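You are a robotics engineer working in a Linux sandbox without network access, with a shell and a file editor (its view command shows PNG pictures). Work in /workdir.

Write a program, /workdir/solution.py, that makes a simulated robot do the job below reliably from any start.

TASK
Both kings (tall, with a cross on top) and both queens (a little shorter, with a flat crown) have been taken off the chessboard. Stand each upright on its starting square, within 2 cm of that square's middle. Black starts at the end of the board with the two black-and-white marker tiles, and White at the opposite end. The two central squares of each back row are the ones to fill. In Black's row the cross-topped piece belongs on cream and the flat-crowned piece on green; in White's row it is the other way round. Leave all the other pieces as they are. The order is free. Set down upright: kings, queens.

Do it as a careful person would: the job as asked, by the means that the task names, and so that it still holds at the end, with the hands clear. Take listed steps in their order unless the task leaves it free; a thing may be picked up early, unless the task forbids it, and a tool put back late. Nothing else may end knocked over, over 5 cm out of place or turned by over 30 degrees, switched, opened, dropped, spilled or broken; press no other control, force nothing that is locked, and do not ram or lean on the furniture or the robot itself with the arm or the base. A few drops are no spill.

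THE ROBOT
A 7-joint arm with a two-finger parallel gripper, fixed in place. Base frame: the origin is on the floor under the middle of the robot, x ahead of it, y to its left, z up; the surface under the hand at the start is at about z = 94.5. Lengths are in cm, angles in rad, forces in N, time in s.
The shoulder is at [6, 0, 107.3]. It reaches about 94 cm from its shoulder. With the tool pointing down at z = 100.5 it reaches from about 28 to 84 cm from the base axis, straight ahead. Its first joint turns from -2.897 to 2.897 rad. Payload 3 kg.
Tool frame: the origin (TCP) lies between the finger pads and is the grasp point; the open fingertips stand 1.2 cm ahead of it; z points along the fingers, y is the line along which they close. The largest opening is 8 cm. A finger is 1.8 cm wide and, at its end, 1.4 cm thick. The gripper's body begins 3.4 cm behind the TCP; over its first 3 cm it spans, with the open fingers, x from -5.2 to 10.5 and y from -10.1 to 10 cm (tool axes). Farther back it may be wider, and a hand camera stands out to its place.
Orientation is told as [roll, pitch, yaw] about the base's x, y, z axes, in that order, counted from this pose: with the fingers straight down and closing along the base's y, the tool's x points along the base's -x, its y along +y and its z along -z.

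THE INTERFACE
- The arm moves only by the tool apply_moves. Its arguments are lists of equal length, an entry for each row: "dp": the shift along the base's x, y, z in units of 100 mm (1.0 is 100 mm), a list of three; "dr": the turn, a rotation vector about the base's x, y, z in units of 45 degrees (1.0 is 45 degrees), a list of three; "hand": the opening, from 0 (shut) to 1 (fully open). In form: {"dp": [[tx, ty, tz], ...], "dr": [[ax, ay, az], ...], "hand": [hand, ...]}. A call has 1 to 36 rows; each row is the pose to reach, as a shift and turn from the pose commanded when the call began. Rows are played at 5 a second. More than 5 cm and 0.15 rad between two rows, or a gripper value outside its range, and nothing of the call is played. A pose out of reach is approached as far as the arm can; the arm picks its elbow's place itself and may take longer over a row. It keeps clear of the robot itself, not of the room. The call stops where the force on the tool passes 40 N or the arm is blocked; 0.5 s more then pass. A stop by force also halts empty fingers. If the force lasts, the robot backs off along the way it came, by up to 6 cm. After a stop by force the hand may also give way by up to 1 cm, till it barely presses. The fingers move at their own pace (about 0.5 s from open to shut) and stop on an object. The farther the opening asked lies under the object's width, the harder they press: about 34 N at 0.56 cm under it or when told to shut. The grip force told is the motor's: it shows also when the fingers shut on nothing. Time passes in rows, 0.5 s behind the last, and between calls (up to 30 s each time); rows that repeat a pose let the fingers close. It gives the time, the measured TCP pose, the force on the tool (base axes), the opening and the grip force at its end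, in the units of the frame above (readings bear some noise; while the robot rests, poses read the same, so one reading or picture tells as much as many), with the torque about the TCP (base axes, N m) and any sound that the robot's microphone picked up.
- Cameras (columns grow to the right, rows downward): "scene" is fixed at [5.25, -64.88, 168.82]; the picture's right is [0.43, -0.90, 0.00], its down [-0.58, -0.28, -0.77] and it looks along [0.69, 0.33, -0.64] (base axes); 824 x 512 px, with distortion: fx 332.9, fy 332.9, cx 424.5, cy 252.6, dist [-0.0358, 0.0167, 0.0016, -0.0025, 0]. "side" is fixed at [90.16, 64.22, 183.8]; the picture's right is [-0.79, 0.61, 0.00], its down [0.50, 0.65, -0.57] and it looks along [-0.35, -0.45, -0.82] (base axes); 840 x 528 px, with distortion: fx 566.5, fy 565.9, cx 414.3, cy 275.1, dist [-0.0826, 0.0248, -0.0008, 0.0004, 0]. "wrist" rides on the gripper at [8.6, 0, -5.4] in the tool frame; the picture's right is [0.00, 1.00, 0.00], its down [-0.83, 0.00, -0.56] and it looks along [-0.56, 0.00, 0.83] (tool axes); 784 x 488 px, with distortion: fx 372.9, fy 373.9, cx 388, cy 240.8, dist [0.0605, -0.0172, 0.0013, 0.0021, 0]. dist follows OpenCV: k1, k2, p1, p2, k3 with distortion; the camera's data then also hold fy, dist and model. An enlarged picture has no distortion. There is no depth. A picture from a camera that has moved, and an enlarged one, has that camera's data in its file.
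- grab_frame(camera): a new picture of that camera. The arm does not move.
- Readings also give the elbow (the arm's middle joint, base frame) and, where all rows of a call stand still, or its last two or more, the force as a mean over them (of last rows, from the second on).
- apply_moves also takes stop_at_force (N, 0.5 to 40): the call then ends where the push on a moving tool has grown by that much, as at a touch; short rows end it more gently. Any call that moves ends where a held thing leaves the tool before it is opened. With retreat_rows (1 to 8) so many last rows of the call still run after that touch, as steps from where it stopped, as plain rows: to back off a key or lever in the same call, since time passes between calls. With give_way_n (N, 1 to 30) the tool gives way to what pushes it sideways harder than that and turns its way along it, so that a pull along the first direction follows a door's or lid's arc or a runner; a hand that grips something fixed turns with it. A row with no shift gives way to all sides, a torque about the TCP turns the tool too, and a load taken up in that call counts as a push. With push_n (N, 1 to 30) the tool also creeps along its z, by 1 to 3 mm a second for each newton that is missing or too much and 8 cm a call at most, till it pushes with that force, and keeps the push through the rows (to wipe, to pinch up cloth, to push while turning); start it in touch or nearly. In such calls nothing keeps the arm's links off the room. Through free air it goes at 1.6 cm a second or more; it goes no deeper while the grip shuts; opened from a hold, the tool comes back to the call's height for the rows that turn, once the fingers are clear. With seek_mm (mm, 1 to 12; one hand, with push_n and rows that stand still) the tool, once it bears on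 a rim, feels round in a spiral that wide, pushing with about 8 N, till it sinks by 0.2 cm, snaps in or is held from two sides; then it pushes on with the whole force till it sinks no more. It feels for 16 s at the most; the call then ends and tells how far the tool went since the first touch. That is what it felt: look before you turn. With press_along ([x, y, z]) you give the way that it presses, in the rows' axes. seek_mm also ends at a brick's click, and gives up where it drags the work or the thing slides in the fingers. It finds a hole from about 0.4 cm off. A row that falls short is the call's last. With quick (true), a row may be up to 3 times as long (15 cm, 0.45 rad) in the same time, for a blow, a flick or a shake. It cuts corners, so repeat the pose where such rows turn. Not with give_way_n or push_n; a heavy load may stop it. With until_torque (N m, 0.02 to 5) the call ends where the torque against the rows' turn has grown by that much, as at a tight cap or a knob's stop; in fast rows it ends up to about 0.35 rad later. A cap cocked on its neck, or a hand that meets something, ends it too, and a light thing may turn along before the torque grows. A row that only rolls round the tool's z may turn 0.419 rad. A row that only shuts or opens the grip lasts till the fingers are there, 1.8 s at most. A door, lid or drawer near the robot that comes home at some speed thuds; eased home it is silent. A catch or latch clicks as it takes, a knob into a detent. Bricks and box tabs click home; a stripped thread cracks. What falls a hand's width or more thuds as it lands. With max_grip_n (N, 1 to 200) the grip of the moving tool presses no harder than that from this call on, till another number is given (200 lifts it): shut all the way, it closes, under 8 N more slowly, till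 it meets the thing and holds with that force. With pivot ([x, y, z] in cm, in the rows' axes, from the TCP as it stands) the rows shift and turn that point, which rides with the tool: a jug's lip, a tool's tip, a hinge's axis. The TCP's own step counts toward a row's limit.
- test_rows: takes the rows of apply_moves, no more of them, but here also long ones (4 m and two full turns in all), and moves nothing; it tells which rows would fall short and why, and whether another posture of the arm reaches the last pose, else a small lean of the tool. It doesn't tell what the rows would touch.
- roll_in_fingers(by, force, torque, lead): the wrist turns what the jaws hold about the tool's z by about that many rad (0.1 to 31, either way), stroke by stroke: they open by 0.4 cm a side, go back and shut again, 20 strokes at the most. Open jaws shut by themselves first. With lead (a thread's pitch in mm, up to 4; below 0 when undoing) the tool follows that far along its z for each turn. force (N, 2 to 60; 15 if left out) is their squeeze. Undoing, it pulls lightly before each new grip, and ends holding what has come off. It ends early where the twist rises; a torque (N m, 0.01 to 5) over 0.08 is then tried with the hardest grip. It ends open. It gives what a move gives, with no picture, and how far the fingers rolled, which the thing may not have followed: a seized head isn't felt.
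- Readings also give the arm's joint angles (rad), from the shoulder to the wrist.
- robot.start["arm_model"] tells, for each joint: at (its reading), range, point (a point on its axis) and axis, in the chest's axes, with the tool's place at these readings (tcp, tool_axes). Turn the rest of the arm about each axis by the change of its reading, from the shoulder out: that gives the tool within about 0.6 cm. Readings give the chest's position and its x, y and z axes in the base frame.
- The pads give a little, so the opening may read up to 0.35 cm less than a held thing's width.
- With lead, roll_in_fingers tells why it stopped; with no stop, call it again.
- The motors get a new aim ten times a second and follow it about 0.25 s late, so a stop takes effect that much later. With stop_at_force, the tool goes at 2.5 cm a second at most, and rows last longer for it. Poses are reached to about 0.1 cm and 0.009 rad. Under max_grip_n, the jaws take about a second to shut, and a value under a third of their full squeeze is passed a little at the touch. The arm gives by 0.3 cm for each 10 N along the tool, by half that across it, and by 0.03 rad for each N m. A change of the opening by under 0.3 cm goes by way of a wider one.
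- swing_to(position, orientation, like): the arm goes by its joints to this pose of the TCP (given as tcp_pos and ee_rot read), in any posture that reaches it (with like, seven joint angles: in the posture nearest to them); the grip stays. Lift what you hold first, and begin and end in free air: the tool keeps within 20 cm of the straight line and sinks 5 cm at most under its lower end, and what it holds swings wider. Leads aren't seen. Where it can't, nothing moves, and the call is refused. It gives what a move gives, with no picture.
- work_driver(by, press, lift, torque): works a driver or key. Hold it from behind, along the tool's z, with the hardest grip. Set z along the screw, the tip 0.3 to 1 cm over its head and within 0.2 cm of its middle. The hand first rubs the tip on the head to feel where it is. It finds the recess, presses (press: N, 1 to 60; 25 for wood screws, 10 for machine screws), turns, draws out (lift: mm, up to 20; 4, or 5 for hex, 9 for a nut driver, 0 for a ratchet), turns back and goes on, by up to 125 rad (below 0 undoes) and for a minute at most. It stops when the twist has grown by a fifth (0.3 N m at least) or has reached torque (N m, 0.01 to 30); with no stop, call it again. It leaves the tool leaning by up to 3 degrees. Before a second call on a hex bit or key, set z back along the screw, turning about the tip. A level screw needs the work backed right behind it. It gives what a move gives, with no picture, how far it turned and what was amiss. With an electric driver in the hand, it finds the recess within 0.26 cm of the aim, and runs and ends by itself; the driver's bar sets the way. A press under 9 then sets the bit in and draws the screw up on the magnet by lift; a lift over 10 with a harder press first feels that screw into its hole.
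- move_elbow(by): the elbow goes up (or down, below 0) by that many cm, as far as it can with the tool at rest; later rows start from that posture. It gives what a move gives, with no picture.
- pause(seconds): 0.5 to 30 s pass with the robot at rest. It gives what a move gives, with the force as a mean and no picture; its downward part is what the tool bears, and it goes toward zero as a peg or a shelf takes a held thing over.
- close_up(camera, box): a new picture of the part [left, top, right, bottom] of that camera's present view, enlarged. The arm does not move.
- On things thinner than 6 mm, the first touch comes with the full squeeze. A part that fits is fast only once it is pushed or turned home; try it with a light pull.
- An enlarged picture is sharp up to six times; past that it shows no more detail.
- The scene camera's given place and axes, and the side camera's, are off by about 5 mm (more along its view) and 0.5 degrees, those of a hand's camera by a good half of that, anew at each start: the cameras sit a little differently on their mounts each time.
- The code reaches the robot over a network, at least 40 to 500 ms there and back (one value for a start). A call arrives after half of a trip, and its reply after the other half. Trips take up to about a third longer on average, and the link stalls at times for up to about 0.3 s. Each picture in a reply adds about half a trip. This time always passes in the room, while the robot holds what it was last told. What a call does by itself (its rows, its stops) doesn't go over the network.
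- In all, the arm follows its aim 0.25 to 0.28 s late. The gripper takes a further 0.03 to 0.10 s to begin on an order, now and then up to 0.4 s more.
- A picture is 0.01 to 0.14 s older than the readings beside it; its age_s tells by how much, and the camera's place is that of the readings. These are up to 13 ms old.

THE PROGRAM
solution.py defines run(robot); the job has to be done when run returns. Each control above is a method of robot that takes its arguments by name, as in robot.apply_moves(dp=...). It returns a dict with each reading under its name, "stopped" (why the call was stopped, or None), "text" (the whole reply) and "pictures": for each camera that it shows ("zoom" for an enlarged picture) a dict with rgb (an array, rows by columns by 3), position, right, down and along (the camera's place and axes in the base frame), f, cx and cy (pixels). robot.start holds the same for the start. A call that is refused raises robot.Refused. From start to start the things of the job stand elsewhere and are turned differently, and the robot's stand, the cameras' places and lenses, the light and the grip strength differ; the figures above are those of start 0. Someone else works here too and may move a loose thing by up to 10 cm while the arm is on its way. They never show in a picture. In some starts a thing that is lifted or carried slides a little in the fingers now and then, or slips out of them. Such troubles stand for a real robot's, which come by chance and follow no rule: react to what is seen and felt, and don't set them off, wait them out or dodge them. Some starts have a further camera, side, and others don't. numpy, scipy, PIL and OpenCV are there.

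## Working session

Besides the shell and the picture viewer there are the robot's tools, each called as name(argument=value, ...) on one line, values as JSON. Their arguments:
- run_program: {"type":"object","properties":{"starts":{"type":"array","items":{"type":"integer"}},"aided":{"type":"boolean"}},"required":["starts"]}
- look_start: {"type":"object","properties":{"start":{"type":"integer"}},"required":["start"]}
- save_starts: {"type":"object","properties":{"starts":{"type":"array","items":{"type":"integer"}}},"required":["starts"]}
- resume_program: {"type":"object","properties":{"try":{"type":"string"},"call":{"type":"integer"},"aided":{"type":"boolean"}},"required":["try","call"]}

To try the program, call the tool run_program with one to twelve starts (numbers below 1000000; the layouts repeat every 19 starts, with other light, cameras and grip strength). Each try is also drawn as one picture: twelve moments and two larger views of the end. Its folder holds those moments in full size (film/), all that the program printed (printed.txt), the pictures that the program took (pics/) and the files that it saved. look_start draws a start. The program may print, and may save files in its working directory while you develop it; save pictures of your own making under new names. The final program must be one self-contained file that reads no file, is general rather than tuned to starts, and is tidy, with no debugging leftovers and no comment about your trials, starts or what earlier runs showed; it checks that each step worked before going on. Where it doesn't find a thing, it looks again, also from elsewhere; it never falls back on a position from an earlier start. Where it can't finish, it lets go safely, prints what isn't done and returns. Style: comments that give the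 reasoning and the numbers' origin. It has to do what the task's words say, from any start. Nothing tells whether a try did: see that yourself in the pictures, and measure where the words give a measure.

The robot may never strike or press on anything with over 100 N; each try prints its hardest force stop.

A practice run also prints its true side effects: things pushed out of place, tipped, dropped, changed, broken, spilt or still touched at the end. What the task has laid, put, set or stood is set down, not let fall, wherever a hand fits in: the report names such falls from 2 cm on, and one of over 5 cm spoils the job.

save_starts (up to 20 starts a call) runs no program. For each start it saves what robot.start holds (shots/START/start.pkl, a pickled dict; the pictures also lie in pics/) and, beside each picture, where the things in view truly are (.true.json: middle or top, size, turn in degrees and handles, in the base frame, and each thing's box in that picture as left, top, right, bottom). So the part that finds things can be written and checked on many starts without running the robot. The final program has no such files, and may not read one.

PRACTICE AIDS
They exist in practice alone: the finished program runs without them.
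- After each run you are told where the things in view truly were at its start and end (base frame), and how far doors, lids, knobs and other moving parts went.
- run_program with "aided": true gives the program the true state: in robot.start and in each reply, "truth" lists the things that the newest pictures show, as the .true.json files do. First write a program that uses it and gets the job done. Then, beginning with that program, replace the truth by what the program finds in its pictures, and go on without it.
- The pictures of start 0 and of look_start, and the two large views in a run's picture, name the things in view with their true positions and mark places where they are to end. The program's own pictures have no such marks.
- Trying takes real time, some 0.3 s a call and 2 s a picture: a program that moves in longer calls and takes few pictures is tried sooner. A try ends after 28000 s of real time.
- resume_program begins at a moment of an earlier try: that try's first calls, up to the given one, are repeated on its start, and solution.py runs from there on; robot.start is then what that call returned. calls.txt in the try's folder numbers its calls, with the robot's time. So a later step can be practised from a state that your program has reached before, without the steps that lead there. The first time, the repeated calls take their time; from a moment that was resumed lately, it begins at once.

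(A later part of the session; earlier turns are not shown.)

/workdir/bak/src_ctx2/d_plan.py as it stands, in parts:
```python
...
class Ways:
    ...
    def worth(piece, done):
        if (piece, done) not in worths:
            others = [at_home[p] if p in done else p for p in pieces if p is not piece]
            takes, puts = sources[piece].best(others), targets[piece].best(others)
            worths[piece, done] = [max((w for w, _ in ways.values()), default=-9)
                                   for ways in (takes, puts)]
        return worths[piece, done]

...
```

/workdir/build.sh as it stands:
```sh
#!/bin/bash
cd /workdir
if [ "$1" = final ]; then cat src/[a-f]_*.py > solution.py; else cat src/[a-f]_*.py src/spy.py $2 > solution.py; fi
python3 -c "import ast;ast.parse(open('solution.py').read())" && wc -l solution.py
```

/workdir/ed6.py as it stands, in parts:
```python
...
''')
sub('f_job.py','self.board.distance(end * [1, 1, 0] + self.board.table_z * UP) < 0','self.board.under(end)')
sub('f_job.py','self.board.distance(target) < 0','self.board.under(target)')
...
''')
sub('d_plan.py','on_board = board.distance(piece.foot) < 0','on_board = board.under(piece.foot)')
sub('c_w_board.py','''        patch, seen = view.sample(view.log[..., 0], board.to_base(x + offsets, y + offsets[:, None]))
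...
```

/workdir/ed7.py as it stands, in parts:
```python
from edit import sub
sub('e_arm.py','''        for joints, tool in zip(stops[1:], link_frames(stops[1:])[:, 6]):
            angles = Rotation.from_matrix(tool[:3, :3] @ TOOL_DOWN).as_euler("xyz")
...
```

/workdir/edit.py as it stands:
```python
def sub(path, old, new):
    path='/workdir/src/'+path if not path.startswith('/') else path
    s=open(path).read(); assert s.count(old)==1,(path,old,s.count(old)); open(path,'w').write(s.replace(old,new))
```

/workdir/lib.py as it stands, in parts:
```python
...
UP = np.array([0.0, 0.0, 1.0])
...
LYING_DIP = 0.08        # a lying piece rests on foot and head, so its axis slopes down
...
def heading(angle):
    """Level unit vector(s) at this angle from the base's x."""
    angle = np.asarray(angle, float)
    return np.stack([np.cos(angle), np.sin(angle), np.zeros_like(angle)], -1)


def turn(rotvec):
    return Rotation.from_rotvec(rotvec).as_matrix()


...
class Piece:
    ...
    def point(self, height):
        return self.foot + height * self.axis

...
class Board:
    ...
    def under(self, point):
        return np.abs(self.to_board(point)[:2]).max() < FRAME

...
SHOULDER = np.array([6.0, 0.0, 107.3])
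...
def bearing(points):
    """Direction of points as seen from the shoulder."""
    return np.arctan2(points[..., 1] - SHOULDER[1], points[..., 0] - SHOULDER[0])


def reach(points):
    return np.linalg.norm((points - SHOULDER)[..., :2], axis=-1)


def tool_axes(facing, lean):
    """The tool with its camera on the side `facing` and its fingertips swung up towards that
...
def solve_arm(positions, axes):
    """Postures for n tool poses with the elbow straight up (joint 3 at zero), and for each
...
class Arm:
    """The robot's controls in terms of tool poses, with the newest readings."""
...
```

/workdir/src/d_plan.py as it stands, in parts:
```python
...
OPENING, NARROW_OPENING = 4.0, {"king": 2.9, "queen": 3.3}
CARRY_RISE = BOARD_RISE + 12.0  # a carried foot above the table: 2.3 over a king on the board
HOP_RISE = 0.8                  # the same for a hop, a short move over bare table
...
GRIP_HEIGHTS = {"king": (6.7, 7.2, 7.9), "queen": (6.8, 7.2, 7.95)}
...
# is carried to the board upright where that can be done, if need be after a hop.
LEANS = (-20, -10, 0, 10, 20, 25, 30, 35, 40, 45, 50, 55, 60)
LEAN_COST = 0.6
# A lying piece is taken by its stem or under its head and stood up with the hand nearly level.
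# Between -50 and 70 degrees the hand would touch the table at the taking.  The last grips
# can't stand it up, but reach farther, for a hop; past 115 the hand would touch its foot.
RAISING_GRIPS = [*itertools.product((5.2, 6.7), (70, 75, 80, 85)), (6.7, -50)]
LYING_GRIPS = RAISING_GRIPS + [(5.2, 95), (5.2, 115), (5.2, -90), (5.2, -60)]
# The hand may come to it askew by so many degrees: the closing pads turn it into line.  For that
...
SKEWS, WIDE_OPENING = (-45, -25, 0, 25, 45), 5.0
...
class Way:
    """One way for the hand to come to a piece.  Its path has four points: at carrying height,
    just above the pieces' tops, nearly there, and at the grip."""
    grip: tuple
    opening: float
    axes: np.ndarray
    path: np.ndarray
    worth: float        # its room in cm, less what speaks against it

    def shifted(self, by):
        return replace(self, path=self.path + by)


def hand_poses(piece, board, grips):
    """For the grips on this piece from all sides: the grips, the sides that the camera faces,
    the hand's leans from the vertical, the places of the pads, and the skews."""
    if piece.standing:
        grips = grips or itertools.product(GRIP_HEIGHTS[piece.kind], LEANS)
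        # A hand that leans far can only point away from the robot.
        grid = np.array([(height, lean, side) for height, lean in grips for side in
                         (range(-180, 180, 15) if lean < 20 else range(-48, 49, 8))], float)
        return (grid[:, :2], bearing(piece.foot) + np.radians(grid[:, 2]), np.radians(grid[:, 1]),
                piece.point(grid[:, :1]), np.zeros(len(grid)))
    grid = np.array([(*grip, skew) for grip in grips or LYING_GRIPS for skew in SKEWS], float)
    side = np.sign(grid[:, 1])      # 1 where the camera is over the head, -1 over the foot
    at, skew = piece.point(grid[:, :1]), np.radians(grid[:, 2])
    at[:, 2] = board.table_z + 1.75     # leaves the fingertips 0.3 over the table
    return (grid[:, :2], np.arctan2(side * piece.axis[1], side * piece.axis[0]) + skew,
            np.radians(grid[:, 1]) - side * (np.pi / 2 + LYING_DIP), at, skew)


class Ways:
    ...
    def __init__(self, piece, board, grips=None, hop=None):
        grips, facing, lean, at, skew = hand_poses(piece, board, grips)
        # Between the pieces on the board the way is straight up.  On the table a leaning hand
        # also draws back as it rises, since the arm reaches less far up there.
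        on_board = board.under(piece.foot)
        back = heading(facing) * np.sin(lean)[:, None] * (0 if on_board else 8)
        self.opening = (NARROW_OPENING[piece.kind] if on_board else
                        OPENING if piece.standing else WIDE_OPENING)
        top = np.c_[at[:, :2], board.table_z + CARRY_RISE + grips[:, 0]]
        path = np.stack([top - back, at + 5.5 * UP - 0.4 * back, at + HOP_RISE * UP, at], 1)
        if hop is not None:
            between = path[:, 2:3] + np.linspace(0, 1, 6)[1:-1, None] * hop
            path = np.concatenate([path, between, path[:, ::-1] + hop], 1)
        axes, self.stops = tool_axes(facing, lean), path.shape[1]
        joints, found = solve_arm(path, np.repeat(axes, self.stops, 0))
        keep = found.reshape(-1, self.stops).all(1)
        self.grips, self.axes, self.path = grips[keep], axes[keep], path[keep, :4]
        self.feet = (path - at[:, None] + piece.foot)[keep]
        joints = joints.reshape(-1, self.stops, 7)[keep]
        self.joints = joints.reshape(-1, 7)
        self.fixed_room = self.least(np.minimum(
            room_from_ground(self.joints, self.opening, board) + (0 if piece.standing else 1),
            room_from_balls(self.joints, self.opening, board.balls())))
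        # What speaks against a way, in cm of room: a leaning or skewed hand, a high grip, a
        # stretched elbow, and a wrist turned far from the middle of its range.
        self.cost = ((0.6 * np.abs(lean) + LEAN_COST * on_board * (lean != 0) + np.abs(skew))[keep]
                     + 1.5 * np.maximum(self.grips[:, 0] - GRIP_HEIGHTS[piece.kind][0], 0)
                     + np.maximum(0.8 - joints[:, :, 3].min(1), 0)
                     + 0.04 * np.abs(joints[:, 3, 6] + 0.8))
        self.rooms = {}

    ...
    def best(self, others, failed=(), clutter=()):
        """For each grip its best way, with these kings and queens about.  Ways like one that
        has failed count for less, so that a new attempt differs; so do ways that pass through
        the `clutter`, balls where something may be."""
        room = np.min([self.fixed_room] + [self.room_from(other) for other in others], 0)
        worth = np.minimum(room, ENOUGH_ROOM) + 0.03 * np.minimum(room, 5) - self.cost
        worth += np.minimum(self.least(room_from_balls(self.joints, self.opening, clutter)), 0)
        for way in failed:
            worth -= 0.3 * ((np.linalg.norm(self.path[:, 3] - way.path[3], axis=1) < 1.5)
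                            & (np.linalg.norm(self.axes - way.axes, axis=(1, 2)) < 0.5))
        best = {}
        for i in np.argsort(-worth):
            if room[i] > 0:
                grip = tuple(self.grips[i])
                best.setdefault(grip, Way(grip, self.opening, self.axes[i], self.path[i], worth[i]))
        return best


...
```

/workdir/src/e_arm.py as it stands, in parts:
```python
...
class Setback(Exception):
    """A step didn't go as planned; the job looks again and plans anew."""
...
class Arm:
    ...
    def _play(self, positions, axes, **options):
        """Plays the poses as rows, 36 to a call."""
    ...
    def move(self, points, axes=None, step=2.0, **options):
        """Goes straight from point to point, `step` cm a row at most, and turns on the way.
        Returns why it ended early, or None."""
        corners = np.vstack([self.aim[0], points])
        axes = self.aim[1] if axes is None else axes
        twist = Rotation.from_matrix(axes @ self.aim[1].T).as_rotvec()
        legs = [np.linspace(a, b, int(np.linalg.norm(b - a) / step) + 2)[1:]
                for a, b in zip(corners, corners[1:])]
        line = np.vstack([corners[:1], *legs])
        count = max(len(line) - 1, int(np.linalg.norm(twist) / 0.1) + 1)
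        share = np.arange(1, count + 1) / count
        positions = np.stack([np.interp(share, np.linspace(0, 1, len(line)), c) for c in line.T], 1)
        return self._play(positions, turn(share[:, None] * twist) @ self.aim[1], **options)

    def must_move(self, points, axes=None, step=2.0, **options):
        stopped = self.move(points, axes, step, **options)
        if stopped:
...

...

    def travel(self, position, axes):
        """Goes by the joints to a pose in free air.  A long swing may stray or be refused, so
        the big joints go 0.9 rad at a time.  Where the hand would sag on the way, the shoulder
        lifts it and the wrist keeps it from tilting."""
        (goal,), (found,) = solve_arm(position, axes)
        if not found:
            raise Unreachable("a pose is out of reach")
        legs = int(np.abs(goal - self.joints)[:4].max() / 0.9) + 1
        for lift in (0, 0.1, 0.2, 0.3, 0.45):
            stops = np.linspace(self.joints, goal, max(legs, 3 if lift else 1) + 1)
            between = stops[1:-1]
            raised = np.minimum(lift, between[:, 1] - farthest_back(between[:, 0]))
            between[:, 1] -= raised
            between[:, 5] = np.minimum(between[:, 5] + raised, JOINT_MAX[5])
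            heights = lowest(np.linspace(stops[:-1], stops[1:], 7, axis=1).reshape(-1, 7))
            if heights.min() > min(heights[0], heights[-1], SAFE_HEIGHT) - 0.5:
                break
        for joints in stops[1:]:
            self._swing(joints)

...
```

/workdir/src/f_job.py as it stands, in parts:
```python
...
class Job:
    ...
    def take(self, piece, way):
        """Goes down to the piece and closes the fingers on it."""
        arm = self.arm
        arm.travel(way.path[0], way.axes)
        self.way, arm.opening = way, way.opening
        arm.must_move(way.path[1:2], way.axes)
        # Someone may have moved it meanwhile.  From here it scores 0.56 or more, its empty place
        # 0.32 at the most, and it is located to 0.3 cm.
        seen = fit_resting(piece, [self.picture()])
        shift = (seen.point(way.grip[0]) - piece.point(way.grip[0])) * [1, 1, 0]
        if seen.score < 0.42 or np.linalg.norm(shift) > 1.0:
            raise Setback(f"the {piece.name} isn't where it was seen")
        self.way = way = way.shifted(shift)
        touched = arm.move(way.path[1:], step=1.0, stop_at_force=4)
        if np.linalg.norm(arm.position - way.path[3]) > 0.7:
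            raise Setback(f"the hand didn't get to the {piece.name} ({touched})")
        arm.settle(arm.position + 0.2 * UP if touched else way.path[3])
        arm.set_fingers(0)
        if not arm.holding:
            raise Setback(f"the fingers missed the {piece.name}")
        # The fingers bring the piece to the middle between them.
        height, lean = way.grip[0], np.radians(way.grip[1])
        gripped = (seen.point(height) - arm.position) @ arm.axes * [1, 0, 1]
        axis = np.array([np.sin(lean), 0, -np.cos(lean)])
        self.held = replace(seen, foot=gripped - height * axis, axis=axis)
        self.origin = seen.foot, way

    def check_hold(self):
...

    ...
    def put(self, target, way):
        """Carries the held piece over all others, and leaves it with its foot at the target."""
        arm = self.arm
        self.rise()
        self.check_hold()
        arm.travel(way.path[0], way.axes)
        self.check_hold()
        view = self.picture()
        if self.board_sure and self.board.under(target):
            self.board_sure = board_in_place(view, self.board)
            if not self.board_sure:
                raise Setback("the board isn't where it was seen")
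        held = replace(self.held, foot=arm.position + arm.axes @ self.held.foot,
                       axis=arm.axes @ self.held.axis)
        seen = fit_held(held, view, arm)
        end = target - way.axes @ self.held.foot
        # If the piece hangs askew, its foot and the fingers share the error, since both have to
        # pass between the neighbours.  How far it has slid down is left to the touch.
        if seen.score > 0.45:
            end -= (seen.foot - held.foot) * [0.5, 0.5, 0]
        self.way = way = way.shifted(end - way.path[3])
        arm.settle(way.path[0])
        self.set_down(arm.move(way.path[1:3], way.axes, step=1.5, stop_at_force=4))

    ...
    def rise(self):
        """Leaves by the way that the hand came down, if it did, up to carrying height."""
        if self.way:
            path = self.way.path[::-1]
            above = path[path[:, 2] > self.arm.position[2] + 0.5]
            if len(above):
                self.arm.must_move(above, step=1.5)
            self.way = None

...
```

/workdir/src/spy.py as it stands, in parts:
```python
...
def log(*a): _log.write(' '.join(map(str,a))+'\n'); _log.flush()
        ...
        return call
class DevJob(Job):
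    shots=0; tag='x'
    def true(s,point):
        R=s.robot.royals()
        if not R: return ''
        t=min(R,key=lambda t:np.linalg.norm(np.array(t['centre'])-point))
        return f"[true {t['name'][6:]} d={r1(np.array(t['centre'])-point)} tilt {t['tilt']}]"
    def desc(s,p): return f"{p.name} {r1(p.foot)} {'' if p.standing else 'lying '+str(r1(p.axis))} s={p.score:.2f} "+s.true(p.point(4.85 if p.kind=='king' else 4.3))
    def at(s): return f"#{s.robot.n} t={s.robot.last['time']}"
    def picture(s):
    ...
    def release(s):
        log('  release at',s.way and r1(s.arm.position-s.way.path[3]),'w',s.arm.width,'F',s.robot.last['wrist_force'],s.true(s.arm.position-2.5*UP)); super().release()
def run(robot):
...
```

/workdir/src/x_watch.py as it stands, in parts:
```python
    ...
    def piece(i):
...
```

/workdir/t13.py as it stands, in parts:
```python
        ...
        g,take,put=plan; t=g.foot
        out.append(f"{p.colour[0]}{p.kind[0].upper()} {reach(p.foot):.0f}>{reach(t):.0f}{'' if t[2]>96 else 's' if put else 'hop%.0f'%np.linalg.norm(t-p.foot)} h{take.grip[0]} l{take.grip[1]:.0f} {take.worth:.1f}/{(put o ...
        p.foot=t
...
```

```bash
cd /workdir && cat edit.py && mkdir -p bak/src_036 && cp src/*.py bak/src_036/ && cat > ed8.py <<'EOF'
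from edit import sub
# --- planner: axes per stop, tipping ---
sub('d_plan.py','''LEANS = (-20, -10, 0, 10, 20, 25, 30, 35, 40, 45, 50, 55, 60)
LEAN_COST = 0.6
''','''LEANS = (-20, -10, 0, 10, 20, 25, 30, 35, 40, 45, 50, 55, 60)
LEAN_COST = 0.6
# A square just out of an upright hand's reach is got at by tipping hand and piece together, by
# so many degrees with the foot 10 over the square; each degree adds 0.55 of reach.  Lower down
# the arm reaches farther, which takes 0.7 degrees a cm off again: at most 5 are left at the end.
TIPS, TIP_HEIGHT = (0, 3, 6, 9, 12), 10.0
''')
sub('d_plan.py','''    """One way for the hand to come to a piece.  Its path has four points: at carrying height,
    just above the pieces' tops, nearly there, and at the grip."""
    grip: tuple
    opening: float
    axes: np.ndarray
    path: np.ndarray
''','''    """One way for the hand to come to a piece.  Its path has four stops: at carrying height,
    just above the pieces' tops, nearly there, and at the grip."""
    grip: tuple
    opening: float
    path: np.ndarray
    axes: np.ndarray    # the tool's axes at each stop
''')
sub('d_plan.py','''    the hand's leans from the vertical, the places of the pads, and the skews."""
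    if piece.standing:
        grips = grips or itertools.product(GRIP_HEIGHTS[piece.kind], LEANS)
        # A hand that leans far can only point away from the robot.
        grid = np.array([(height, lean, side) for height, lean in grips for side in
                         (range(-180, 180, 15) if lean < 20 else range(-48, 49, 8))], float)
        return (grid[:, :2], bearing(piece.foot) + np.radians(grid[:, 2]), np.radians(grid[:, 1]),
                piece.point(grid[:, :1]), np.zeros(len(grid)))
''','''    the hand's leans from the vertical, the places of the pads, the skews and the tips."""
    if piece.standing:
        grips = grips or itertools.product(GRIP_HEIGHTS[piece.kind], LEANS)
        # A hand that leans far can only point away from the robot.
        grid = np.array([(height, lean, side, tip) for height, lean in grips
                         for side in (range(-180, 180, 15) if lean < 20 else range(-48, 49, 8))
                         for tip in (TIPS if lean == 0 and board.under(piece.foot) else [0])])
        lean, side, tip = np.radians(grid[:, 1:].T)
        return grid[:, :2], bearing(piece.foot) + side, lean, piece.point(grid[:, :1]), 0 * tip, tip
''')
sub('d_plan.py','''(np.pi / 2 + LYING_DIP), at, skew)
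''','''(np.pi / 2 + LYING_DIP), at, skew, 0 * skew)
''')
sub('d_plan.py','''        grips, facing, lean, at, skew = hand_poses(piece, board, grips)
        # Between the pieces on the board the way is straight up.  On the table a leaning hand
        # also draws back as it rises, since the arm reaches less far up there.
        on_board = board.under(piece.foot)
        back = heading(facing) * np.sin(lean)[:, None] * (0 if on_board else 8)
        self.opening = (NARROW_OPENING[piece.kind] if on_board else
                        OPENING if piece.standing else WIDE_OPENING)
        top = np.c_[at[:, :2], board.table_z + CARRY_RISE + grips[:, 0]]
        path = np.stack([top - back, at + 5.5 * UP - 0.4 * back, at + HOP_RISE * UP, at], 1)
        if hop is not None:
            between = path[:, 2:3] + np.linspace(0, 1, 6)[1:-1, None] * hop
            path = np.concatenate([path, between, path[:, ::-1] + hop], 1)
        axes, self.stops = tool_axes(facing, lean), path.shape[1]
        joints, found = solve_arm(path, np.repeat(axes, self.stops, 0))
        keep = found.reshape(-1, self.stops).all(1)
        self.grips, self.axes, self.path = grips[keep], axes[keep], path[keep, :4]
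        self.feet = (path - at[:, None] + piece.foot)[keep]
''','''        grips, facing, lean, at, skew, tip = hand_poses(piece, board, grips)
        on_board, outward = board.under(piece.foot), heading(bearing(piece.foot))
        self.opening = (NARROW_OPENING[piece.kind] if on_board else
                        OPENING if piece.standing else WIDE_OPENING)
        # Between the pieces on the board the foot goes straight up.  On the table a leaning hand
        # also draws back as it rises, since the arm reaches less far up there; a tipped one
        # draws back at the top, to where it can be upright.
        back = heading(facing) * np.sin(lean)[:, None] * (0 if on_board else 8)
        top = (board.table_z + CARRY_RISE + grips[:, :1] - at[:, 2:]) * UP
        shifts = np.stack(np.broadcast_arrays(
            top - back - 36 * tip[:, None] * outward,
            np.where(tip > 0, TIP_HEIGHT, 5.5)[:, None] * UP - 0.4 * back, HOP_RISE * UP, 0), 1)
        if hop is not None:
            between = shifts[:, 2:3] + np.linspace(0, 1, 6)[1:-1, None] * hop
            shifts = np.concatenate([shifts, between, shifts[:, ::-1] + hop], 1)
        below = TIP_HEIGHT - shifts[..., 2]
        tilts = np.maximum(tip[:, None] - np.radians(0.7) * below, 0) * (below >= 0)
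        tipping = turn(tilts.reshape(-1, 1) * np.cross(outward, UP)).reshape(*tilts.shape, 3, 3)
        feet, self.stops = piece.foot + shifts, shifts.shape[1]
        path = feet + (tipping @ (at - piece.foot)[:, None, :, None])[..., 0]
        axes = tipping @ tool_axes(facing, lean)[:, None]
        joints, found = solve_arm(path, axes)
        keep = found.reshape(-1, self.stops).all(1)
        self.grips, self.feet = grips[keep], feet[keep]
        self.path, self.axes = path[keep, :4], axes[keep, :4]
''')
sub('d_plan.py','''        # What speaks against a way, in cm of room: a leaning or skewed hand, a high grip, a
        # stretched elbow, and a wrist turned far from the middle of its range.
        self.cost = ((0.6 * np.abs(lean) + LEAN_COST * on_board * (lean != 0) + np.abs(skew))[keep]
''','''        # What speaks against a way, in cm of room: a leaning, skewed or tipped hand, more so if
        # that makes the pads' edge slope, a high grip, a stretched elbow, and a wrist turned far
        # from the middle of its range.
        self.cost = ((0.6 * np.abs(lean) + LEAN_COST * on_board * (lean != 0) + np.abs(skew)
                      + tip + 2 * tip * np.abs(heading(facing) @ outward))[keep]
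''')
sub('d_plan.py','''(np.linalg.norm(self.axes - way.axes, axis=(1, 2)) < 0.5))''','''(np.linalg.norm(self.axes[:, 3] - way.axes[3], axis=(1, 2)) < 0.5))''')
sub('d_plan.py','''self.opening, self.axes[i], self.path[i], worth[i]))''','''self.opening, self.path[i], self.axes[i], worth[i]))''')
# --- arm ---
sub('e_arm.py','''        """Goes straight from point to point, `step` cm a row at most, and turns on the way.
        Returns why it ended early, or None."""
        corners = np.vstack([self.aim[0], points])
        axes = self.aim[1] if axes is None else axes
        twist = Rotation.from_matrix(axes @ self.aim[1].T).as_rotvec()
        legs = [np.linspace(a, b, int(np.linalg.norm(b - a) / step) + 2)[1:]
                for a, b in zip(corners, corners[1:])]
        line = np.vstack([corners[:1], *legs])
        count = max(len(line) - 1, int(np.linalg.norm(twist) / 0.1) + 1)
        share = np.arange(1, count + 1) / count
        positions = np.stack([np.interp(share, np.linspace(0, 1, len(line)), c) for c in line.T], 1)
        return self._play(positions, turn(share[:, None] * twist) @ self.aim[1], **options)
''','''        """Goes straight from point to point, `step` cm a row at most, and turns to the axes for
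        each, if there are any.  Returns why it ended early, or None."""
        poses = [self.aim, *zip(points, itertools.repeat(self.aim[1]) if axes is None else axes)]
        positions, turned = [], []
        for (start, start_axes), (end, end_axes) in zip(poses, poses[1:]):
            twist = Rotation.from_matrix(end_axes @ start_axes.T).as_rotvec()
            rows = int(max(np.linalg.norm(end - start) / step, np.linalg.norm(twist) / 0.1)) + 1
            share = np.arange(1, rows + 1)[:, None] / rows
            positions.append(start + share * (end - start))
            turned.append(turn(share * twist) @ start_axes)
        return self._play(np.vstack(positions), np.vstack(turned), **options)
''')
sub('e_arm.py','''    def travel(self, position, axes):
''','''    def carry(self, position, axes):
        """Takes an upright hand to another upright pose, on an arc round the shoulder.  Only
        friction keeps a piece from sliding out sideways, so each stretch of up to 80 cm eases in
        and out over a whole call: that pulls on it with under a hundredth of its weight."""
        (goal,), _ = solve_arm(position, axes)
        # The hand turns the way round that keeps the last joint within its range.
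        spin = Rotation.from_matrix(axes @ self.aim[1].T).as_rotvec()[2]
        spin = np.unwrap([(goal - self.joints) @ [1, 0, 1, 0, 0, 0, -1], spin])[1]
        start, end = (np.array([bearing(p), reach(p), p[2]]) for p in (self.aim[0], position))
        length = np.linalg.norm((end - start) * [max(start[1], end[1]), 1, 1])
        stretches = int(max(length / 80, abs(spin) / 3)) + 1
        ease = (1 - np.cos(np.arange(1, 37) * np.pi / 36)) / 2
        share = (np.arange(stretches)[:, None] + ease).reshape(-1, 1) / stretches
        angle, radius, height = (start + share * (end - start)).T
        positions = np.c_[(SHOULDER + radius[:, None] * heading(angle))[:, :2], height]
        stopped = self._play(positions, turn(share * spin * UP) @ self.aim[1])
        if stopped:
            raise Setback(f"a carry ended early ({stopped})")

    def travel(self, position, axes):
''')
# --- job ---
sub('f_job.py','''        arm.travel(way.path[0], way.axes)
        self.way, arm.opening = way, way.opening
        arm.must_move(way.path[1:2], way.axes)
''','''        arm.travel(way.path[0], way.axes[0])
        self.way, arm.opening = way, way.opening
        arm.must_move(way.path[1:2], way.axes[1:2])
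''')
sub('f_job.py','arm.move(way.path[1:], step=1.0','arm.move(way.path[1:], way.axes[1:], step=1.0')
sub('f_job.py','''        arm.travel(way.path[0], way.axes)
        self.check_hold()
''','''        upright = way.grip[1] == 0
        (arm.carry if upright else arm.travel)(way.path[0], way.axes[0])
        self.check_hold()
''')
sub('f_job.py','end = target - way.axes @ self.held.foot','end = target - way.axes[3] @ self.held.foot')
sub('f_job.py','arm.move(way.path[1:3], way.axes, step=1.5','arm.move(way.path[1:3], way.axes[1:3], step=1.5')
sub('f_job.py','''            path = self.way.path[::-1]
            above = path[path[:, 2] > self.arm.position[2] + 0.5]
            if len(above):
                self.arm.must_move(above, step=1.5)
''','''            above = np.flatnonzero(self.way.path[:, 2] > self.arm.position[2] + 0.5)[::-1]
            if len(above):
                self.arm.must_move(self.way.path[above], self.way.axes[above], step=1.5)
''')
EOF
python3 ed8.py && sed -i "s/ l{take.grip\[1\]:.0f} / l{take.grip[1]:.0f}{' T%.0f,%.0f,x%.0f'%tuple(np.degrees(np.r_[np.arccos(-put.axes[[1,3],2,2]),np.arcsin(put.axes[1,2,0])])) if put and take.grip[1]==0 and put.axes[1,2,2]>-0.9999 else ''} /" t13.py && python3 -c "import dev" && (python3 t13.py 0 4 5 11 > /tmp/a.txt & python3 t13.py 13 15 18 12 > /tmp/b.txt; wait; cat /tmp/a.txt /tmp/b.txt)
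```

```text
def sub(path, old, new):
    path='/workdir/src/'+path if not path.startswith('/') else path
    s=open(path).read(); assert s.count(old)==1,(path,old,s.count(old)); open(path,'w').write(s.replace(old,new))
0 14s wQ 48>60 h6.8 l0 1.6/1.5 | wK 38>63 h6.7 l0 1.6/1.5 | bK 59>78 h6.7 l0 T12,5,x0 1.6/0.4 | bQ 80>72hop9 h6.8 l-20 1.4/1.4 | bQ 72>75 h6.8 l0 T3,0,x2 1.6/1.2
4 15s wQ 33>64 h6.8 l0 1.6/1.5 | bK 84>72hop13 h6.7 l30 1.0/1.0 | wK 38>68 h6.7 l0 1.6/1.5 | bK 72>77 h6.7 l0 T12,5,x3 1.6/0.5 | bQ 88>72hop16 h6.8 l30 1.2/1.2 | bQ 72>73 h6.8 l0 1.6/1.2
5 12s wQ 37>62 h6.8 l0 1.6/1.5 | wK 41>66 h6.7 l0 1.6/1.5 | bQ 83>72hop12 h6.8 l25 1.2/1.2 | bQ 72>74 h6.8 l0 1.6/1.4 | bK 82>72hop10 h6.7 l-20 1.4/1.4 | bK 72>77 h6.7 l0 T6,0,x2 1.6/0.3
11 13s wQ 48>67 h6.8 l0 1.6/1.5 | bK 72>83 h6.7 l25 0.4/-0.8 | bQ 76>68hop9 h6.8 l-10 1.5/1.5 | bQ 68>79 h6.8 l0 T12,5,x8 1.6/1.0 | wK 78>72hop6 h6.7 l-10 1.5/1.5 | wK 72>71 h6.7 l0 1.6/1.5
13 14s wQ 46>71 h6.8 l0 1.6/1.5 | wK 69>74 h6.7 l0 T3,0,x-3 1.6/1.4 | bK 92>72hop21 h6.7 l55 0.9/0.9 | bK 72>87 h7.2 l40 0.4/-1.7 | bQ 48>84 h6.8 l30 1.3/-0.4
15 14s bK 71>69 h6.7 l0 1.6/0.6 | bQ 67>73 h6.8 l0 1.5/1.2 | wQ 88>72hop19 h6.8 l35 1.1/1.1 | wQ 72>79 h6.8 l0 T12,5,x8 1.6/1.0 | wK 70>75 h6.7 l0 T3,0,x3 1.6/1.2
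18 12s wQ 36>63 h6.8 l0 1.6/1.5 | wK 64>66 h6.7 l0 1.6/1.5 | bK 85>82 h6.7 l-20 1.3/-0.6 | bQ 90>72hop18 h6.8 l35 1.2/1.2 | bQ 72>79 h6.8 l0 T12,5,x6 1.6/1.1
12 16s wQ 32>53 h6.8 l0 1.6/1.5 | wK 52>57 h6.7 l0 1.6/1.5 | bK 86>72hop14 h6.7 l30 1.2/1.2 | bK 72>73 h6.7 l0 1.6/0.6 | bQ 69>70 h6.8 l0 1.6/1.3
```

```bash
cd /workdir && cat >> ed9.py <<'EOF'
from edit import sub
sub('spy.py','''class DevJob(Job):
''','''def r2(x): return np.round(np.asarray(x,float),2).tolist()
_carry=Arm.carry
def carry(s,p,a):
    t=s.robot.last['time']; _carry(s,p,a); log('  carried',f"{s.robot.last['time']-t:.1f}s",'off',r2(s.position-p),'dq',r2(s.joints-solve_arm(p,a)[0][0]))
Arm.carry=carry
class DevJob(Job):
''')
sub('spy.py',"""s.true(s.arm.position-2.5*UP)); super""","""s.true(s.arm.position-2.5*UP),'dq',s.way and r2(s.arm.joints-solve_arm(s.way.path[3],s.way.axes[3])[0][0]),'q4',s.arm.joints[3]); super""")
EOF
python3 ed9.py && ./build.sh dev
```

```text
1539 solution.py
```

run_program(starts=[0,4,15,11], aided=true)

```text
start 0: the program ran to its end; ended at 321 s after 145 calls; force stops 0; side effects: none; picture: runs/039_start0/film.png
truly, at the start (base frame, cm): chess king middle [65.0, 1.5, 99.3], turned 122.0 degrees; square e8 top [63.9, 52.1, 98.1], turned 1.0 degrees; chess queen middle [85.9, -6.6, 98.8], turned -3.0 degrees; square d8 top [60.0, 52.0, 98.1], turned 1.0 degrees; chess king middle [43.5, 1.6, 99.3], turned 5.0 degrees; square e1 top [64.4, 24.6, 98.1], turned 1.0 degrees; chess queen middle [53.9, -0.5, 98.8], turned 154.0 degrees; square d1 top [60.5, 24.5, 98.1], turned 1.0 degrees; chess rook middle [48.7, 24.3, 101.7], turned -118.0 degrees; chess pawn middle [48.6, 28.4, 101.1], turned -74.0 degrees; chess knight middle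 [52.4, 24.5, 101.9], turned 150.0 degrees; chess pawn middle [52.7, 28.3, 101.1], turned -176.0 degrees; chess pawn middle [48.3, 47.8, 101.1], turned -16.0 degrees; chess rook middle [48.1, 51.8, 101.7], turned 90.0 degrees; chess bishop middle [56.7, 24.5, 102.0], turned -179.0 degrees; chess pawn middle [56.5, 28.4, 101.1], turned -2.0 degrees
truly, at the end (base frame, cm): chess king middle [64.1, 52.1, 102.9], turned -151.0 degrees; square e8 top [63.9, 52.1, 98.1], turned 1.0 degrees; chess queen middle [60.3, 52.0, 102.4], turned 132.0 degrees; square d8 top [60.0, 52.0, 98.1], turned 1.0 degrees; chess king middle [64.3, 24.7, 102.9], turned -34.0 degrees; square e1 top [64.4, 24.6, 98.1], turned 1.0 degrees; chess queen middle [60.4, 24.5, 102.4], turned 120.0 degrees; square d1 top [60.5, 24.5, 98.1], turned 1.0 degrees; chess knight middle [52.4, 24.5, 101.9], turned 150.0 degrees; chess bishop middle [56.7, 24.5, 102.0], turned -179.0 degrees; chess rook middle [48.7, 24.3, 101.7], turned -118.0 degrees; chess pawn middle [56.5, 28.4, 101.1], turned -2.0 degrees; chess pawn middle [52.7, 28.3, 101.1], turned -176.0 degrees; chess pawn middle [48.6, 28.4, 101.1], turned -74.0 degrees; chess bishop middle [68.3, 24.7, 102.0], turned 81.0 degrees; chess pawn middle [68.4, 28.6, 101.1], turned -169.0 degrees
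truly, parts that move: clock start key slides from 0 (shut) to 2 (open) mm: -0 at the start, -0 to -0 on the way, -0 at the end; clock reset key slides from 0 (shut) to 2 (open) mm: -0 at the start, -0 to -0 on the way, -0 at the end; top drawer slides from 0 (shut) to 300 (open) mm: 0 at the start, 0 to 0 on the way, 0 at the end; clock lever turns from -4 (shut) to 4 (open) degrees: -3.5 at the start, -3.5 to -3.5 on the way, -3.5 at the end

start 4: the program ran to its end; ended at 357 s after 165 calls; force stops 0; side effects: none; picture: runs/039_start4/film.png
truly, at the start (base frame, cm): chess king middle [65.9, -59.0, 99.3], turned 161.0 degrees; square e8 top [80.3, -19.8, 98.1], turned -44.0 degrees; chess queen middle [61.3, -68.9, 98.8], turned 48.0 degrees; square d8 top [77.5, -17.1, 98.1], turned -44.0 degrees; chess king middle [32.5, -27.3, 99.3], turned 130.0 degrees; square e1 top [61.2, -39.6, 98.1], turned -44.0 degrees; chess queen middle [15.3, -32.0, 98.8], turned -67.0 degrees; square d1 top [58.4, -36.9, 98.1], turned -44.0 degrees; chess pawn middle [66.3, -11.8, 101.1], turned -61.0 degrees; chess rook middle [69.0, -8.8, 101.7], turned 45.0 degrees; chess pawn middle [52.7, -25.8, 101.1], turned -119.0 degrees; chess rook middle [50.0, -28.7, 101.7], turned -163.0 degrees; chess pawn middle [69.3, -14.6, 101.1], turned 159.0 degrees; chess knight middle [71.9, -11.9, 101.9], turned -95.0 degrees; chess pawn middle [55.6, -28.7, 101.1], turned 139.0 degrees; chess knight middle [52.6, -31.2, 101.9], turned 105.0 degrees
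truly, at the end (base frame, cm): chess king middle [80.2, -20.0, 102.9], turned -107.0 degrees; square e8 top [80.3, -19.8, 98.1], turned -44.0 degrees; chess queen middle [77.8, -16.9, 102.5], turned -172.0 degrees; square d8 top [77.5, -17.1, 98.1], turned -44.0 degrees; chess king middle [61.1, -39.8, 103.0], turned 94.0 degrees; square e1 top [61.2, -39.6, 98.1], turned -44.0 degrees; chess queen middle [58.3, -36.7, 102.4], turned -88.0 degrees; square d1 top [58.4, -36.9, 98.1], turned -44.0 degrees; chess knight middle [52.6, -31.2, 101.9], turned 105.0 degrees; chess bishop middle [55.7, -34.2, 102.0], turned 136.0 degrees; chess rook middle [50.0, -28.7, 101.7], turned -163.0 degrees; chess pawn middle [55.6, -28.7, 101.1], turned 139.0 degrees; chess pawn middle [58.4, -31.3, 101.1], turned -47.0 degrees; chess pawn middle [52.7, -25.8, 101.1], turned -119.0 degrees; chess bishop middle [64.1, -42.3, 102.0], turned 36.0 degrees; chess pawn middle [66.9, -39.6, 101.1], turned 146.0 degrees
truly, parts that move: clock lever turns from -4 (shut) to 4 (open) degrees: -3.5 at the start, -3.5 to -3.5 on the way, -3.5 at the end; clock start key slides from 0 (shut) to 2 (open) mm: -0 at the start, -0 to -0 on the way, -0 at the end; clock reset key slides from 0 (shut) to 2 (open) mm: -0 at the start, -0 to -0 on the way, -0 at the end

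start 15: the program ran to its end; ended at 334 s after 150 calls; force stops 0; side effects: none; picture: runs/039_start15/film.png
truly, at the start (base frame, cm): chess king middle [71.4, 28.6, 99.3], turned -76.0 degrees; square e8 top [57.2, -47.0, 98.1], turned 136.0 degrees; chess queen middle [72.9, 1.3, 98.8], turned -42.0 degrees; square d8 top [60.0, -49.7, 98.1], turned 136.0 degrees; chess king middle [76.2, 6.2, 99.3], turned -1.0 degrees; square e1 top [76.3, -27.2, 98.1], turned 136.0 degrees; chess queen middle [91.9, -21.2, 98.8], turned 135.0 degrees; square d1 top [79.1, -30.0, 98.1], turned 136.0 degrees; clock lever middle [45.3, 21.3, 100.5], turned to -3.5 degrees (shut -4.0, open 4.0); clock start key middle [49.6, 24.0, 97.9], slid to -0.0 (shut 0.0, open 0.2); clock reset key middle [48.0, 25.5, 97.9], slid to -0.0 (shut 0.0, open 0.2); chess clock middle [46.3, 22.3, 97.1], turned 135.0 degrees; wooden tray middle [32.0, 33.8, 97.0], turned 135.0 degrees
truly, at the end (base frame, cm): chess king middle [57.3, -47.1, 102.9], turned -52.0 degrees; square e8 top [57.2, -47.0, 98.1], turned 136.0 degrees; chess queen middle [59.9, -49.6, 102.4], turned -100.0 degrees; square d8 top [60.0, -49.7, 98.1], turned 136.0 degrees; chess king middle [76.4, -27.4, 102.9], turned 92.0 degrees; square e1 top [76.3, -27.2, 98.1], turned 136.0 degrees; chess queen middle [79.2, -30.1, 102.4], turned -169.0 degrees; square d1 top [79.1, -30.0, 98.1], turned 136.0 degrees; chess knight middle [67.9, -30.1, 101.9], turned -165.0 degrees; chess pawn middle [68.1, -35.6, 101.1], turned -167.0 degrees; chess pawn middle [70.6, -27.2, 101.1], turned -34.0 degrees; chess pawn middle [68.0, -24.6, 101.1], turned -135.0 degrees; chess pawn middle [70.8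, -38.4, 101.1], turned 109.0 degrees; chess bishop middle [73.5, -24.6, 102.0], turned -144.0 degrees; chess pawn middle [65.1, -21.9, 101.1], turned 0.0 degrees; chess rook middle [67.9, -19.2, 101.7], turned 65.0 degrees
truly, parts that move: clock lever turns from -4 (shut) to 4 (open) degrees: -3.5 at the start, -3.5 to -3.5 on the way, -3.5 at the end; clock start key slides from 0 (shut) to 2 (open) mm: -0 at the start, -0 to -0 on the way, -0 at the end; clock reset key slides from 0 (shut) to 2 (open) mm: -0 at the start, -0 to -0 on the way, -0 at the end; submit key slides from 0 (shut) to 1 (open) mm: -0 at the start, -0 to -0 on the way, -0 at the end; new game key slides from 0 (shut) to 1 (open) mm: -0 at the start, -0 to -0 on the way, -0 at the end; console power button slides from 0 (shut) to 2 (open) mm: -0 at the start, -0 to -0 on the way, -0 at the end; emergency stop button slides from 0 (shut) to 6 (open) mm: 0 at the start, 0 to 0 on the way, 0 at the end

start 11: the program ran to its end; ended at 325 s after 159 calls; force stops 0; side effects: none; picture: runs/039_start11/film.png
truly, at the start (base frame, cm): chess king middle [77.4, 9.5, 99.3], turned 175.0 degrees; square e8 top [73.3, 47.8, 98.1], turned 1.0 degrees; chess queen middle [81.0, -14.8, 98.8], turned -10.0 degrees; square d8 top [69.4, 47.7, 98.1], turned 1.0 degrees; chess king middle [83.8, -2.6, 99.3], turned -89.0 degrees; square e1 top [73.8, 20.3, 98.1], turned 1.0 degrees; chess queen middle [53.7, 0.7, 98.8], turned -92.0 degrees; square d1 top [69.9, 20.2, 98.1], turned 1.0 degrees; chess rook middle [58.1, 20.0, 101.7], turned -118.0 degrees; chess knight middle [61.8, 20.2, 101.9], turned 150.0 degrees; chess pawn middle [58.0, 24.1, 101.1], turned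 -74.0 degrees; chess bishop middle [66.1, 20.2, 102.0], turned -179.0 degrees; chess pawn middle [62.1, 24.0, 101.1], turned -176.0 degrees; chess pawn middle [65.9, 24.1, 101.1], turned -2.0 degrees
truly, at the end (base frame, cm): chess king middle [73.5, 47.6, 102.9], turned -159.0 degrees; square e8 top [73.3, 47.8, 98.1], turned 1.0 degrees; chess queen middle [69.6, 48.0, 102.4], turned 125.0 degrees; square d8 top [69.4, 47.7, 98.1], turned 1.0 degrees; chess king middle [73.8, 20.2, 102.9], turned -131.0 degrees; square e1 top [73.8, 20.3, 98.1], turned 1.0 degrees; chess queen middle [69.8, 20.2, 102.4], turned -126.0 degrees; square d1 top [69.9, 20.2, 98.1], turned 1.0 degrees; chess knight middle [61.8, 20.2, 101.9], turned 150.0 degrees; chess bishop middle [66.1, 20.2, 102.0], turned -179.0 degrees; chess rook middle [58.1, 20.0, 101.7], turned -118.0 degrees; chess pawn middle [62.1, 24.0, 101.1], turned -176.0 degrees; chess pawn middle [65.9, 24.1, 101.1], turned -2.0 degrees; chess pawn middle [58.0, 24.1, 101.1], turned -74.0 degrees; chess bishop middle [77.7, 20.4, 102.0], turned 81.0 degrees; chess pawn middle [77.8, 24.3, 101.1], turned -169.0 degrees
truly, parts that move: clock start key slides from 0 (shut) to 2 (open) mm: -0 at the start, -0 to -0 on the way, -0 at the end; clock reset key slides from 0 (shut) to 2 (open) mm: -0 at the start, -0 to -0 on the way, -0 at the end; clock lever turns from -4 (shut) to 4 (open) degrees: -3.5 at the start, -3.5 to -3.5 on the way, -3.5 at the end
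```

```bash
cd /workdir && for s in 0 4 15 11; do echo == $s; grep -E "PLAN|PRINT|LOST|!|carried|release|MOVED|REFUSED" runs/039_start$s/log.txt | cut -c1-210; done
```

```text
== 0
PLAN white queen 48.0 -> [60.5, 24.6, 98.1] 59.8 [6.8, 0.0] [1.6, 1.5] 6.1s #50 t=98.0
  carried 7.9s off [-0.0, 0.03, -0.08] dq [-0.23, 0.01, 0.25, -0.0, -0.03, 0.0, 0.02]
  release at [-0.0, -0.1, 0.0] w 1.46 F [-0.3, 0.3, 0.3] [true queen d=[-0.1, 0.0, -0.0] tilt 0] dq [-0.23, 0.01, 0.24, -0.0, -0.05, 0.0, 0.03] q4 1.909
PLAN white king 37.6 -> [64.4, 24.7, 98.1] 63.4 [6.7, 0.0] [1.6, 1.5] 1.9s #73 t=152.5
  carried 7.9s off [0.1, -0.12, -0.03] dq [-0.21, 0.01, 0.24, -0.0, -0.06, 0.0, 0.03]
  release at [0.0, 0.0, -0.0] w 1.67 F [-0.5, -0.2, 0.1] [true king d=[-0.2, 0.0, 0.7] tilt 0] dq [-0.21, 0.01, 0.23, -0.0, -0.07, 0.0, 0.04] q4 1.756
PLAN black king 59.0 -> [64.0, 52.1, 98.1] 77.9 [6.7, 0.0] [1.6, 0.4] 1.4s #93 t=199.2
  carried 7.9s off [-0.14, -0.08, 0.09] dq [-0.25, 0.02, 0.38, 0.0, -0.19, 0.01, 0.09]
  release at [0.1, -0.1, 0.1] w 1.68 F [0.5, 0.3, -0.7] [true king d=[0.2, -0.0, 0.6] tilt 5] dq [-0.21, 0.02, 0.35, 0.0, -0.25, 0.01, 0.1] q4 1.042
PLAN black queen 80.3 HOP [78.0, -1.9, 94.5] 72.0 [6.8, -20.0] [1.4, 1.4] 1.3s #110 t=244.2
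  release at [-0.0, -0.1, 0.0] w 1.41 F [0.0, 0.3, 0.1] [true queen d=[-0.4, -0.2, -0.0] tilt 0] dq [-0.06, 0.0, 0.06, 0.0, -0.04, -0.0, 0.03] q4 1.717
PLAN black queen 71.7 -> [60.0, 52.0, 98.1] 75.0 [6.8, 0.0] [1.6, 1.3] 0.8s #121 t=271.2
  carried 7.9s off [0.24, 0.07, 0.05] dq [-0.2, 0.05, 0.45, -0.04, -0.31, 0.03, 0.1]
  release at [-0.0, -0.0, -0.0] w 1.44 F [-0.6, -0.7, 0.5] [true queen d=[0.2, 0.0, 0.0] tilt 0] dq [-0.27, 0.04, 0.46, -0.0, -0.32, 0.02, 0.13] q4 1.066
PLAN none #137 t=313.5
== 4
PLAN white queen 33.3 -> [58.4, -36.9, 98.1] 64.1 [6.8, 0.0] [1.6, 1.5] 6.0s #51 t=94.4
  carried 7.9s off [0.02, 0.13, -0.04] dq [-0.41, 0.03, 0.49, 0.0, -0.13, 0.0, 0.08]
  release at [0.0, 0.1, 0.0] w 1.42 F [-0.4, 0.6, 0.3] [true queen d=[-0.1, 0.1, 0.0] tilt 0] dq [-0.39, 0.03, 0.44, -0.0, -0.15, 0.01, 0.1] q4 1.731
PLAN white king 38.2 -> [61.2, -39.6, 98.1] 68.0 [6.7, 0.0] [1.6, 1.5] 1.8s #75 t=148.5
  carried 7.8s off [0.01, -0.04, -0.09] dq [-0.03, -0.0, 0.04, 0.0, -0.01, -0.0, 0.01]
  release at [0.0, 0.0, 0.0] w 1.63 F [0.1, 0.7, -0.2] [true king d=[-0.1, -0.1, 0.7] tilt 5] dq [-0.06, -0.0, 0.08, 0.0, -0.04, -0.0, 0.02] q4 1.541
PLAN black king 84.0 HOP [51.4, -55.9, 94.5] 72.0 [6.7, 25.0] [1.2, 1.2] 1.6s #94 t=190.4
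  release at [0.0, -0.0, 0.4] w 1.65 F [0.2, -0.3, 0.9] [true king d=[-0.0, 0.0, 0.4] tilt 3] dq [0.02, -0.0, -0.02, -0.01, 0.02, 0.01, -0.02] q4 1.777
PLAN black king 72.3 -> [80.3, -19.9, 98.1] 76.9 [6.7, 0.0] [1.6, 0.5] 1.3s #110 t=227.0
  carried 7.8s off [0.11, 0.08, -0.07] dq [-0.23, 0.02, 0.33, -0.01, -0.16, 0.01, 0.08]
  release at [-0.1, -0.0, 0.1] w 1.65 F [-0.4, -0.4, 1.2] [true king d=[0.2, -0.1, 0.8] tilt 6] dq [-0.2, 0.0, 0.3, 0.02, -0.2, -0.01, 0.09] q4 1.162
PLAN black queen 88.5 HOP [51.0, -56.2, 94.5] 72.0 [6.8, 30.0] [1.2, 1.2] 1.2s #128 t=271.1
  release at [-0.0, 0.0, -0.0] w 1.46 F [-0.5, 0.8, 0.6] [true queen d=[-0.0, 0.1, 0.1] tilt 0] dq [-0.03, -0.0, 0.03, -0.0, -0.01, 0.01, 0.01] q4 1.892
PLAN black queen 72.0 -> [77.5, -17.2, 98.1] 73.5 [6.8, 0.0] [1.6, 1.3] 0.9s #141 t=308.4
  carried 7.9s off [0.01, 0.09, 0.08] dq [-0.16, 0.03, 0.39, -0.03, -0.27, 0.03, 0.08]
  release at [0.0, -0.0, 0.0] w 1.37 F [0.2, 0.5, 0.4] [true queen d=[0.2, 0.2, 0.2] tilt 6] dq [-0.26, 0.04, 0.4, -0.01, -0.25, 0.02, 0.12] q4 1.185
PLAN none #157 t=349.7
== 15
PLAN black king 71.4 -> [57.3, -47.1, 98.1] 69.6 [6.7, 0.0] [1.6, 0.6] 6.3s #49 t=90.0
  carried 15.6s off [0.02, 0.02, 0.0] dq [0.12, 0.01, -0.18, -0.01, 0.09, 0.01, -0.04]
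  release at [0.0, -0.0, 0.0] w 1.65 F [-0.3, -0.4, 1.1] [true king d=[0.0, -0.1, 0.8] tilt 0] dq [0.13, 0.01, -0.17, -0.01, 0.08, 0.01, -0.05] q4 1.447
PLAN black queen 67.0 -> [60.1, -49.8, 98.1] 73.5 [6.8, 0.0] [1.5, 1.1] 2.0s #72 t=152.6
  carried 7.8s off [0.04, -0.07, -0.02] dq [0.12, 0.03, -0.28, -0.03, 0.2, 0.02, -0.06]
  release at [-0.1, 0.1, -0.0] w 1.4 F [-0.3, -0.1, 0.2] [true queen d=[-0.1, 0.1, 0.0] tilt 0] dq [0.19, 0.01, -0.28, 0.0, 0.18, 0.01, -0.09] q4 1.203
PLAN white queen 88.7 -> [74.5, 22.1, 94.5] 72.0 [6.8, 35.0] [1.2, 1.2] 3.5s #92 t=198.1
  release at [-0.0, -0.0, 0.0] w 1.47 F [-0.7, -1.4, -1.2] [true queen d=[-0.0, 0.0, 0.0] tilt 1] dq [0.03, -0.0, -0.04, 0.0, 0.02, -0.0, -0.01] q4 1.742
PLAN white queen 72.3 -> [79.2, -30.0, 98.1] 79.1 [6.8, 0.0] [1.6, 1.0] 1.4s #110 t=240.6
  carried 7.8s off [-0.06, -0.08, 0.07] dq [0.01, -0.0, -0.02, -0.0, 0.01, 0.0, -0.0]
  release at [-0.0, 0.1, 0.1] w 1.39 F [-1.0, 1.4, -0.1] [true queen d=[0.2, -0.1, 0.1] tilt 5] dq [0.0, -0.01, -0.0, 0.02, 0.0, -0.02, 0.0] q4 0.93
PLAN white king 70.7 -> [76.3, -27.3, 98.1] 75.5 [6.7, 0.0] [1.6, 1.2] 0.9s #128 t=286.1
  carried 7.8s off [-0.01, -0.08, 0.07] dq [-0.07, 0.01, 0.16, -0.0, -0.11, 0.0, 0.03]
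  release at [-0.0, -0.0, -0.0] w 1.65 F [-0.3, -0.5, 0.5] [true king d=[0.0, -0.0, 0.7] tilt 0] dq [-0.1, 0.0, 0.16, 0.01, -0.11, -0.0, 0.04] q4 1.037
PLAN none #142 t=324.6
== 11
PLAN white queen 47.8 -> [69.9, 20.2, 98.1] 67.0 [6.8, 0.0] [1.6, 1.5] 6.7s #52 t=90.0
  carried 7.8s off [-0.07, 0.01, 0.06] dq [-0.1, 0.0, 0.13, 0.0, -0.05, 0.0, 0.02]
  release at [0.0, -0.0, -0.1] w 1.36 F [0.0, -0.5, -0.3] [true queen d=[-0.2, -0.0, 0.1] tilt 0] dq [-0.11, 0.01, 0.13, -0.0, -0.05, -0.0, 0.03] q4 1.583
PLAN black king 72.0 -> [73.3, 47.7, 98.1] 82.5 [6.7, 25.0] [0.4, -0.8] 1.8s #74 t=139.6
  release at [0.0, -0.1, 0.1] w 1.65 F [0.1, 0.0, 0.4] [true king d=[0.1, 0.0, 0.6] tilt 3] dq [-0.03, -0.0, 0.05, -0.0, -0.04, 0.01, 0.02] q4 1.215
PLAN black queen 76.5 HOP [73.4, -9.3, 94.5] 68.0 [6.8, -10.0] [1.5, 1.5] 1.7s #95 t=184.0
  release at [0.1, -0.1, -0.0] w 1.4 F [0.1, -0.3, 0.0] [true queen d=[-0.0, -0.0, 0.0] tilt 0] dq [-0.04, 0.0, 0.04, 0.0, -0.02, -0.0, 0.01] q4 1.73
PLAN black queen 68.1 -> [69.4, 47.7, 98.1] 79.3 [6.8, 0.0] [1.6, 1.0] 1.5s #108 t=212.0
  carried 7.8s off [-0.02, 0.06, -0.06] dq [-0.28, 0.04, 0.51, -0.0, -0.3, 0.02, 0.12]
  release at [0.0, -0.1, -0.0] w 1.4 F [0.7, -0.6, 0.9] [true queen d=[0.3, 0.4, 0.2] tilt 11] dq [-0.25, 0.03, 0.46, 0.02, -0.36, 0.01, 0.13] q4 0.935
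PLAN white king 77.9 HOP [78.0, -2.4, 94.5] 72.0 [6.7, -10.0] [1.5, 1.5] 1.3s #125 t=256.6
  release at [0.0, -0.0, -0.0] w 1.66 F [-0.8, 0.0, 0.7] [true king d=[-0.1, -0.0, 0.7] tilt 1] dq [-0.01, 0.0, 0.01, -0.0, -0.01, -0.0, 0.01] q4 1.557
PLAN white king 71.9 -> [73.8, 20.3, 98.1] 70.8 [6.7, 0.0] [1.6, 1.5] 0.9s #136 t=280.9
  carried 8.0s off [0.04, 0.07, -0.02] dq [-0.01, 0.0, 0.02, -0.0, -0.01, 0.0, 0.01]
  release at [-0.0, -0.1, 0.0] w 1.66 F [0.7, -0.4, -0.4] [true king d=[0.1, 0.0, 0.8] tilt 0] dq [0.02, -0.0, -0.03, 0.0, 0.02, -0.0, -0.01] q4 1.393
PLAN none #151 t=318.0
```

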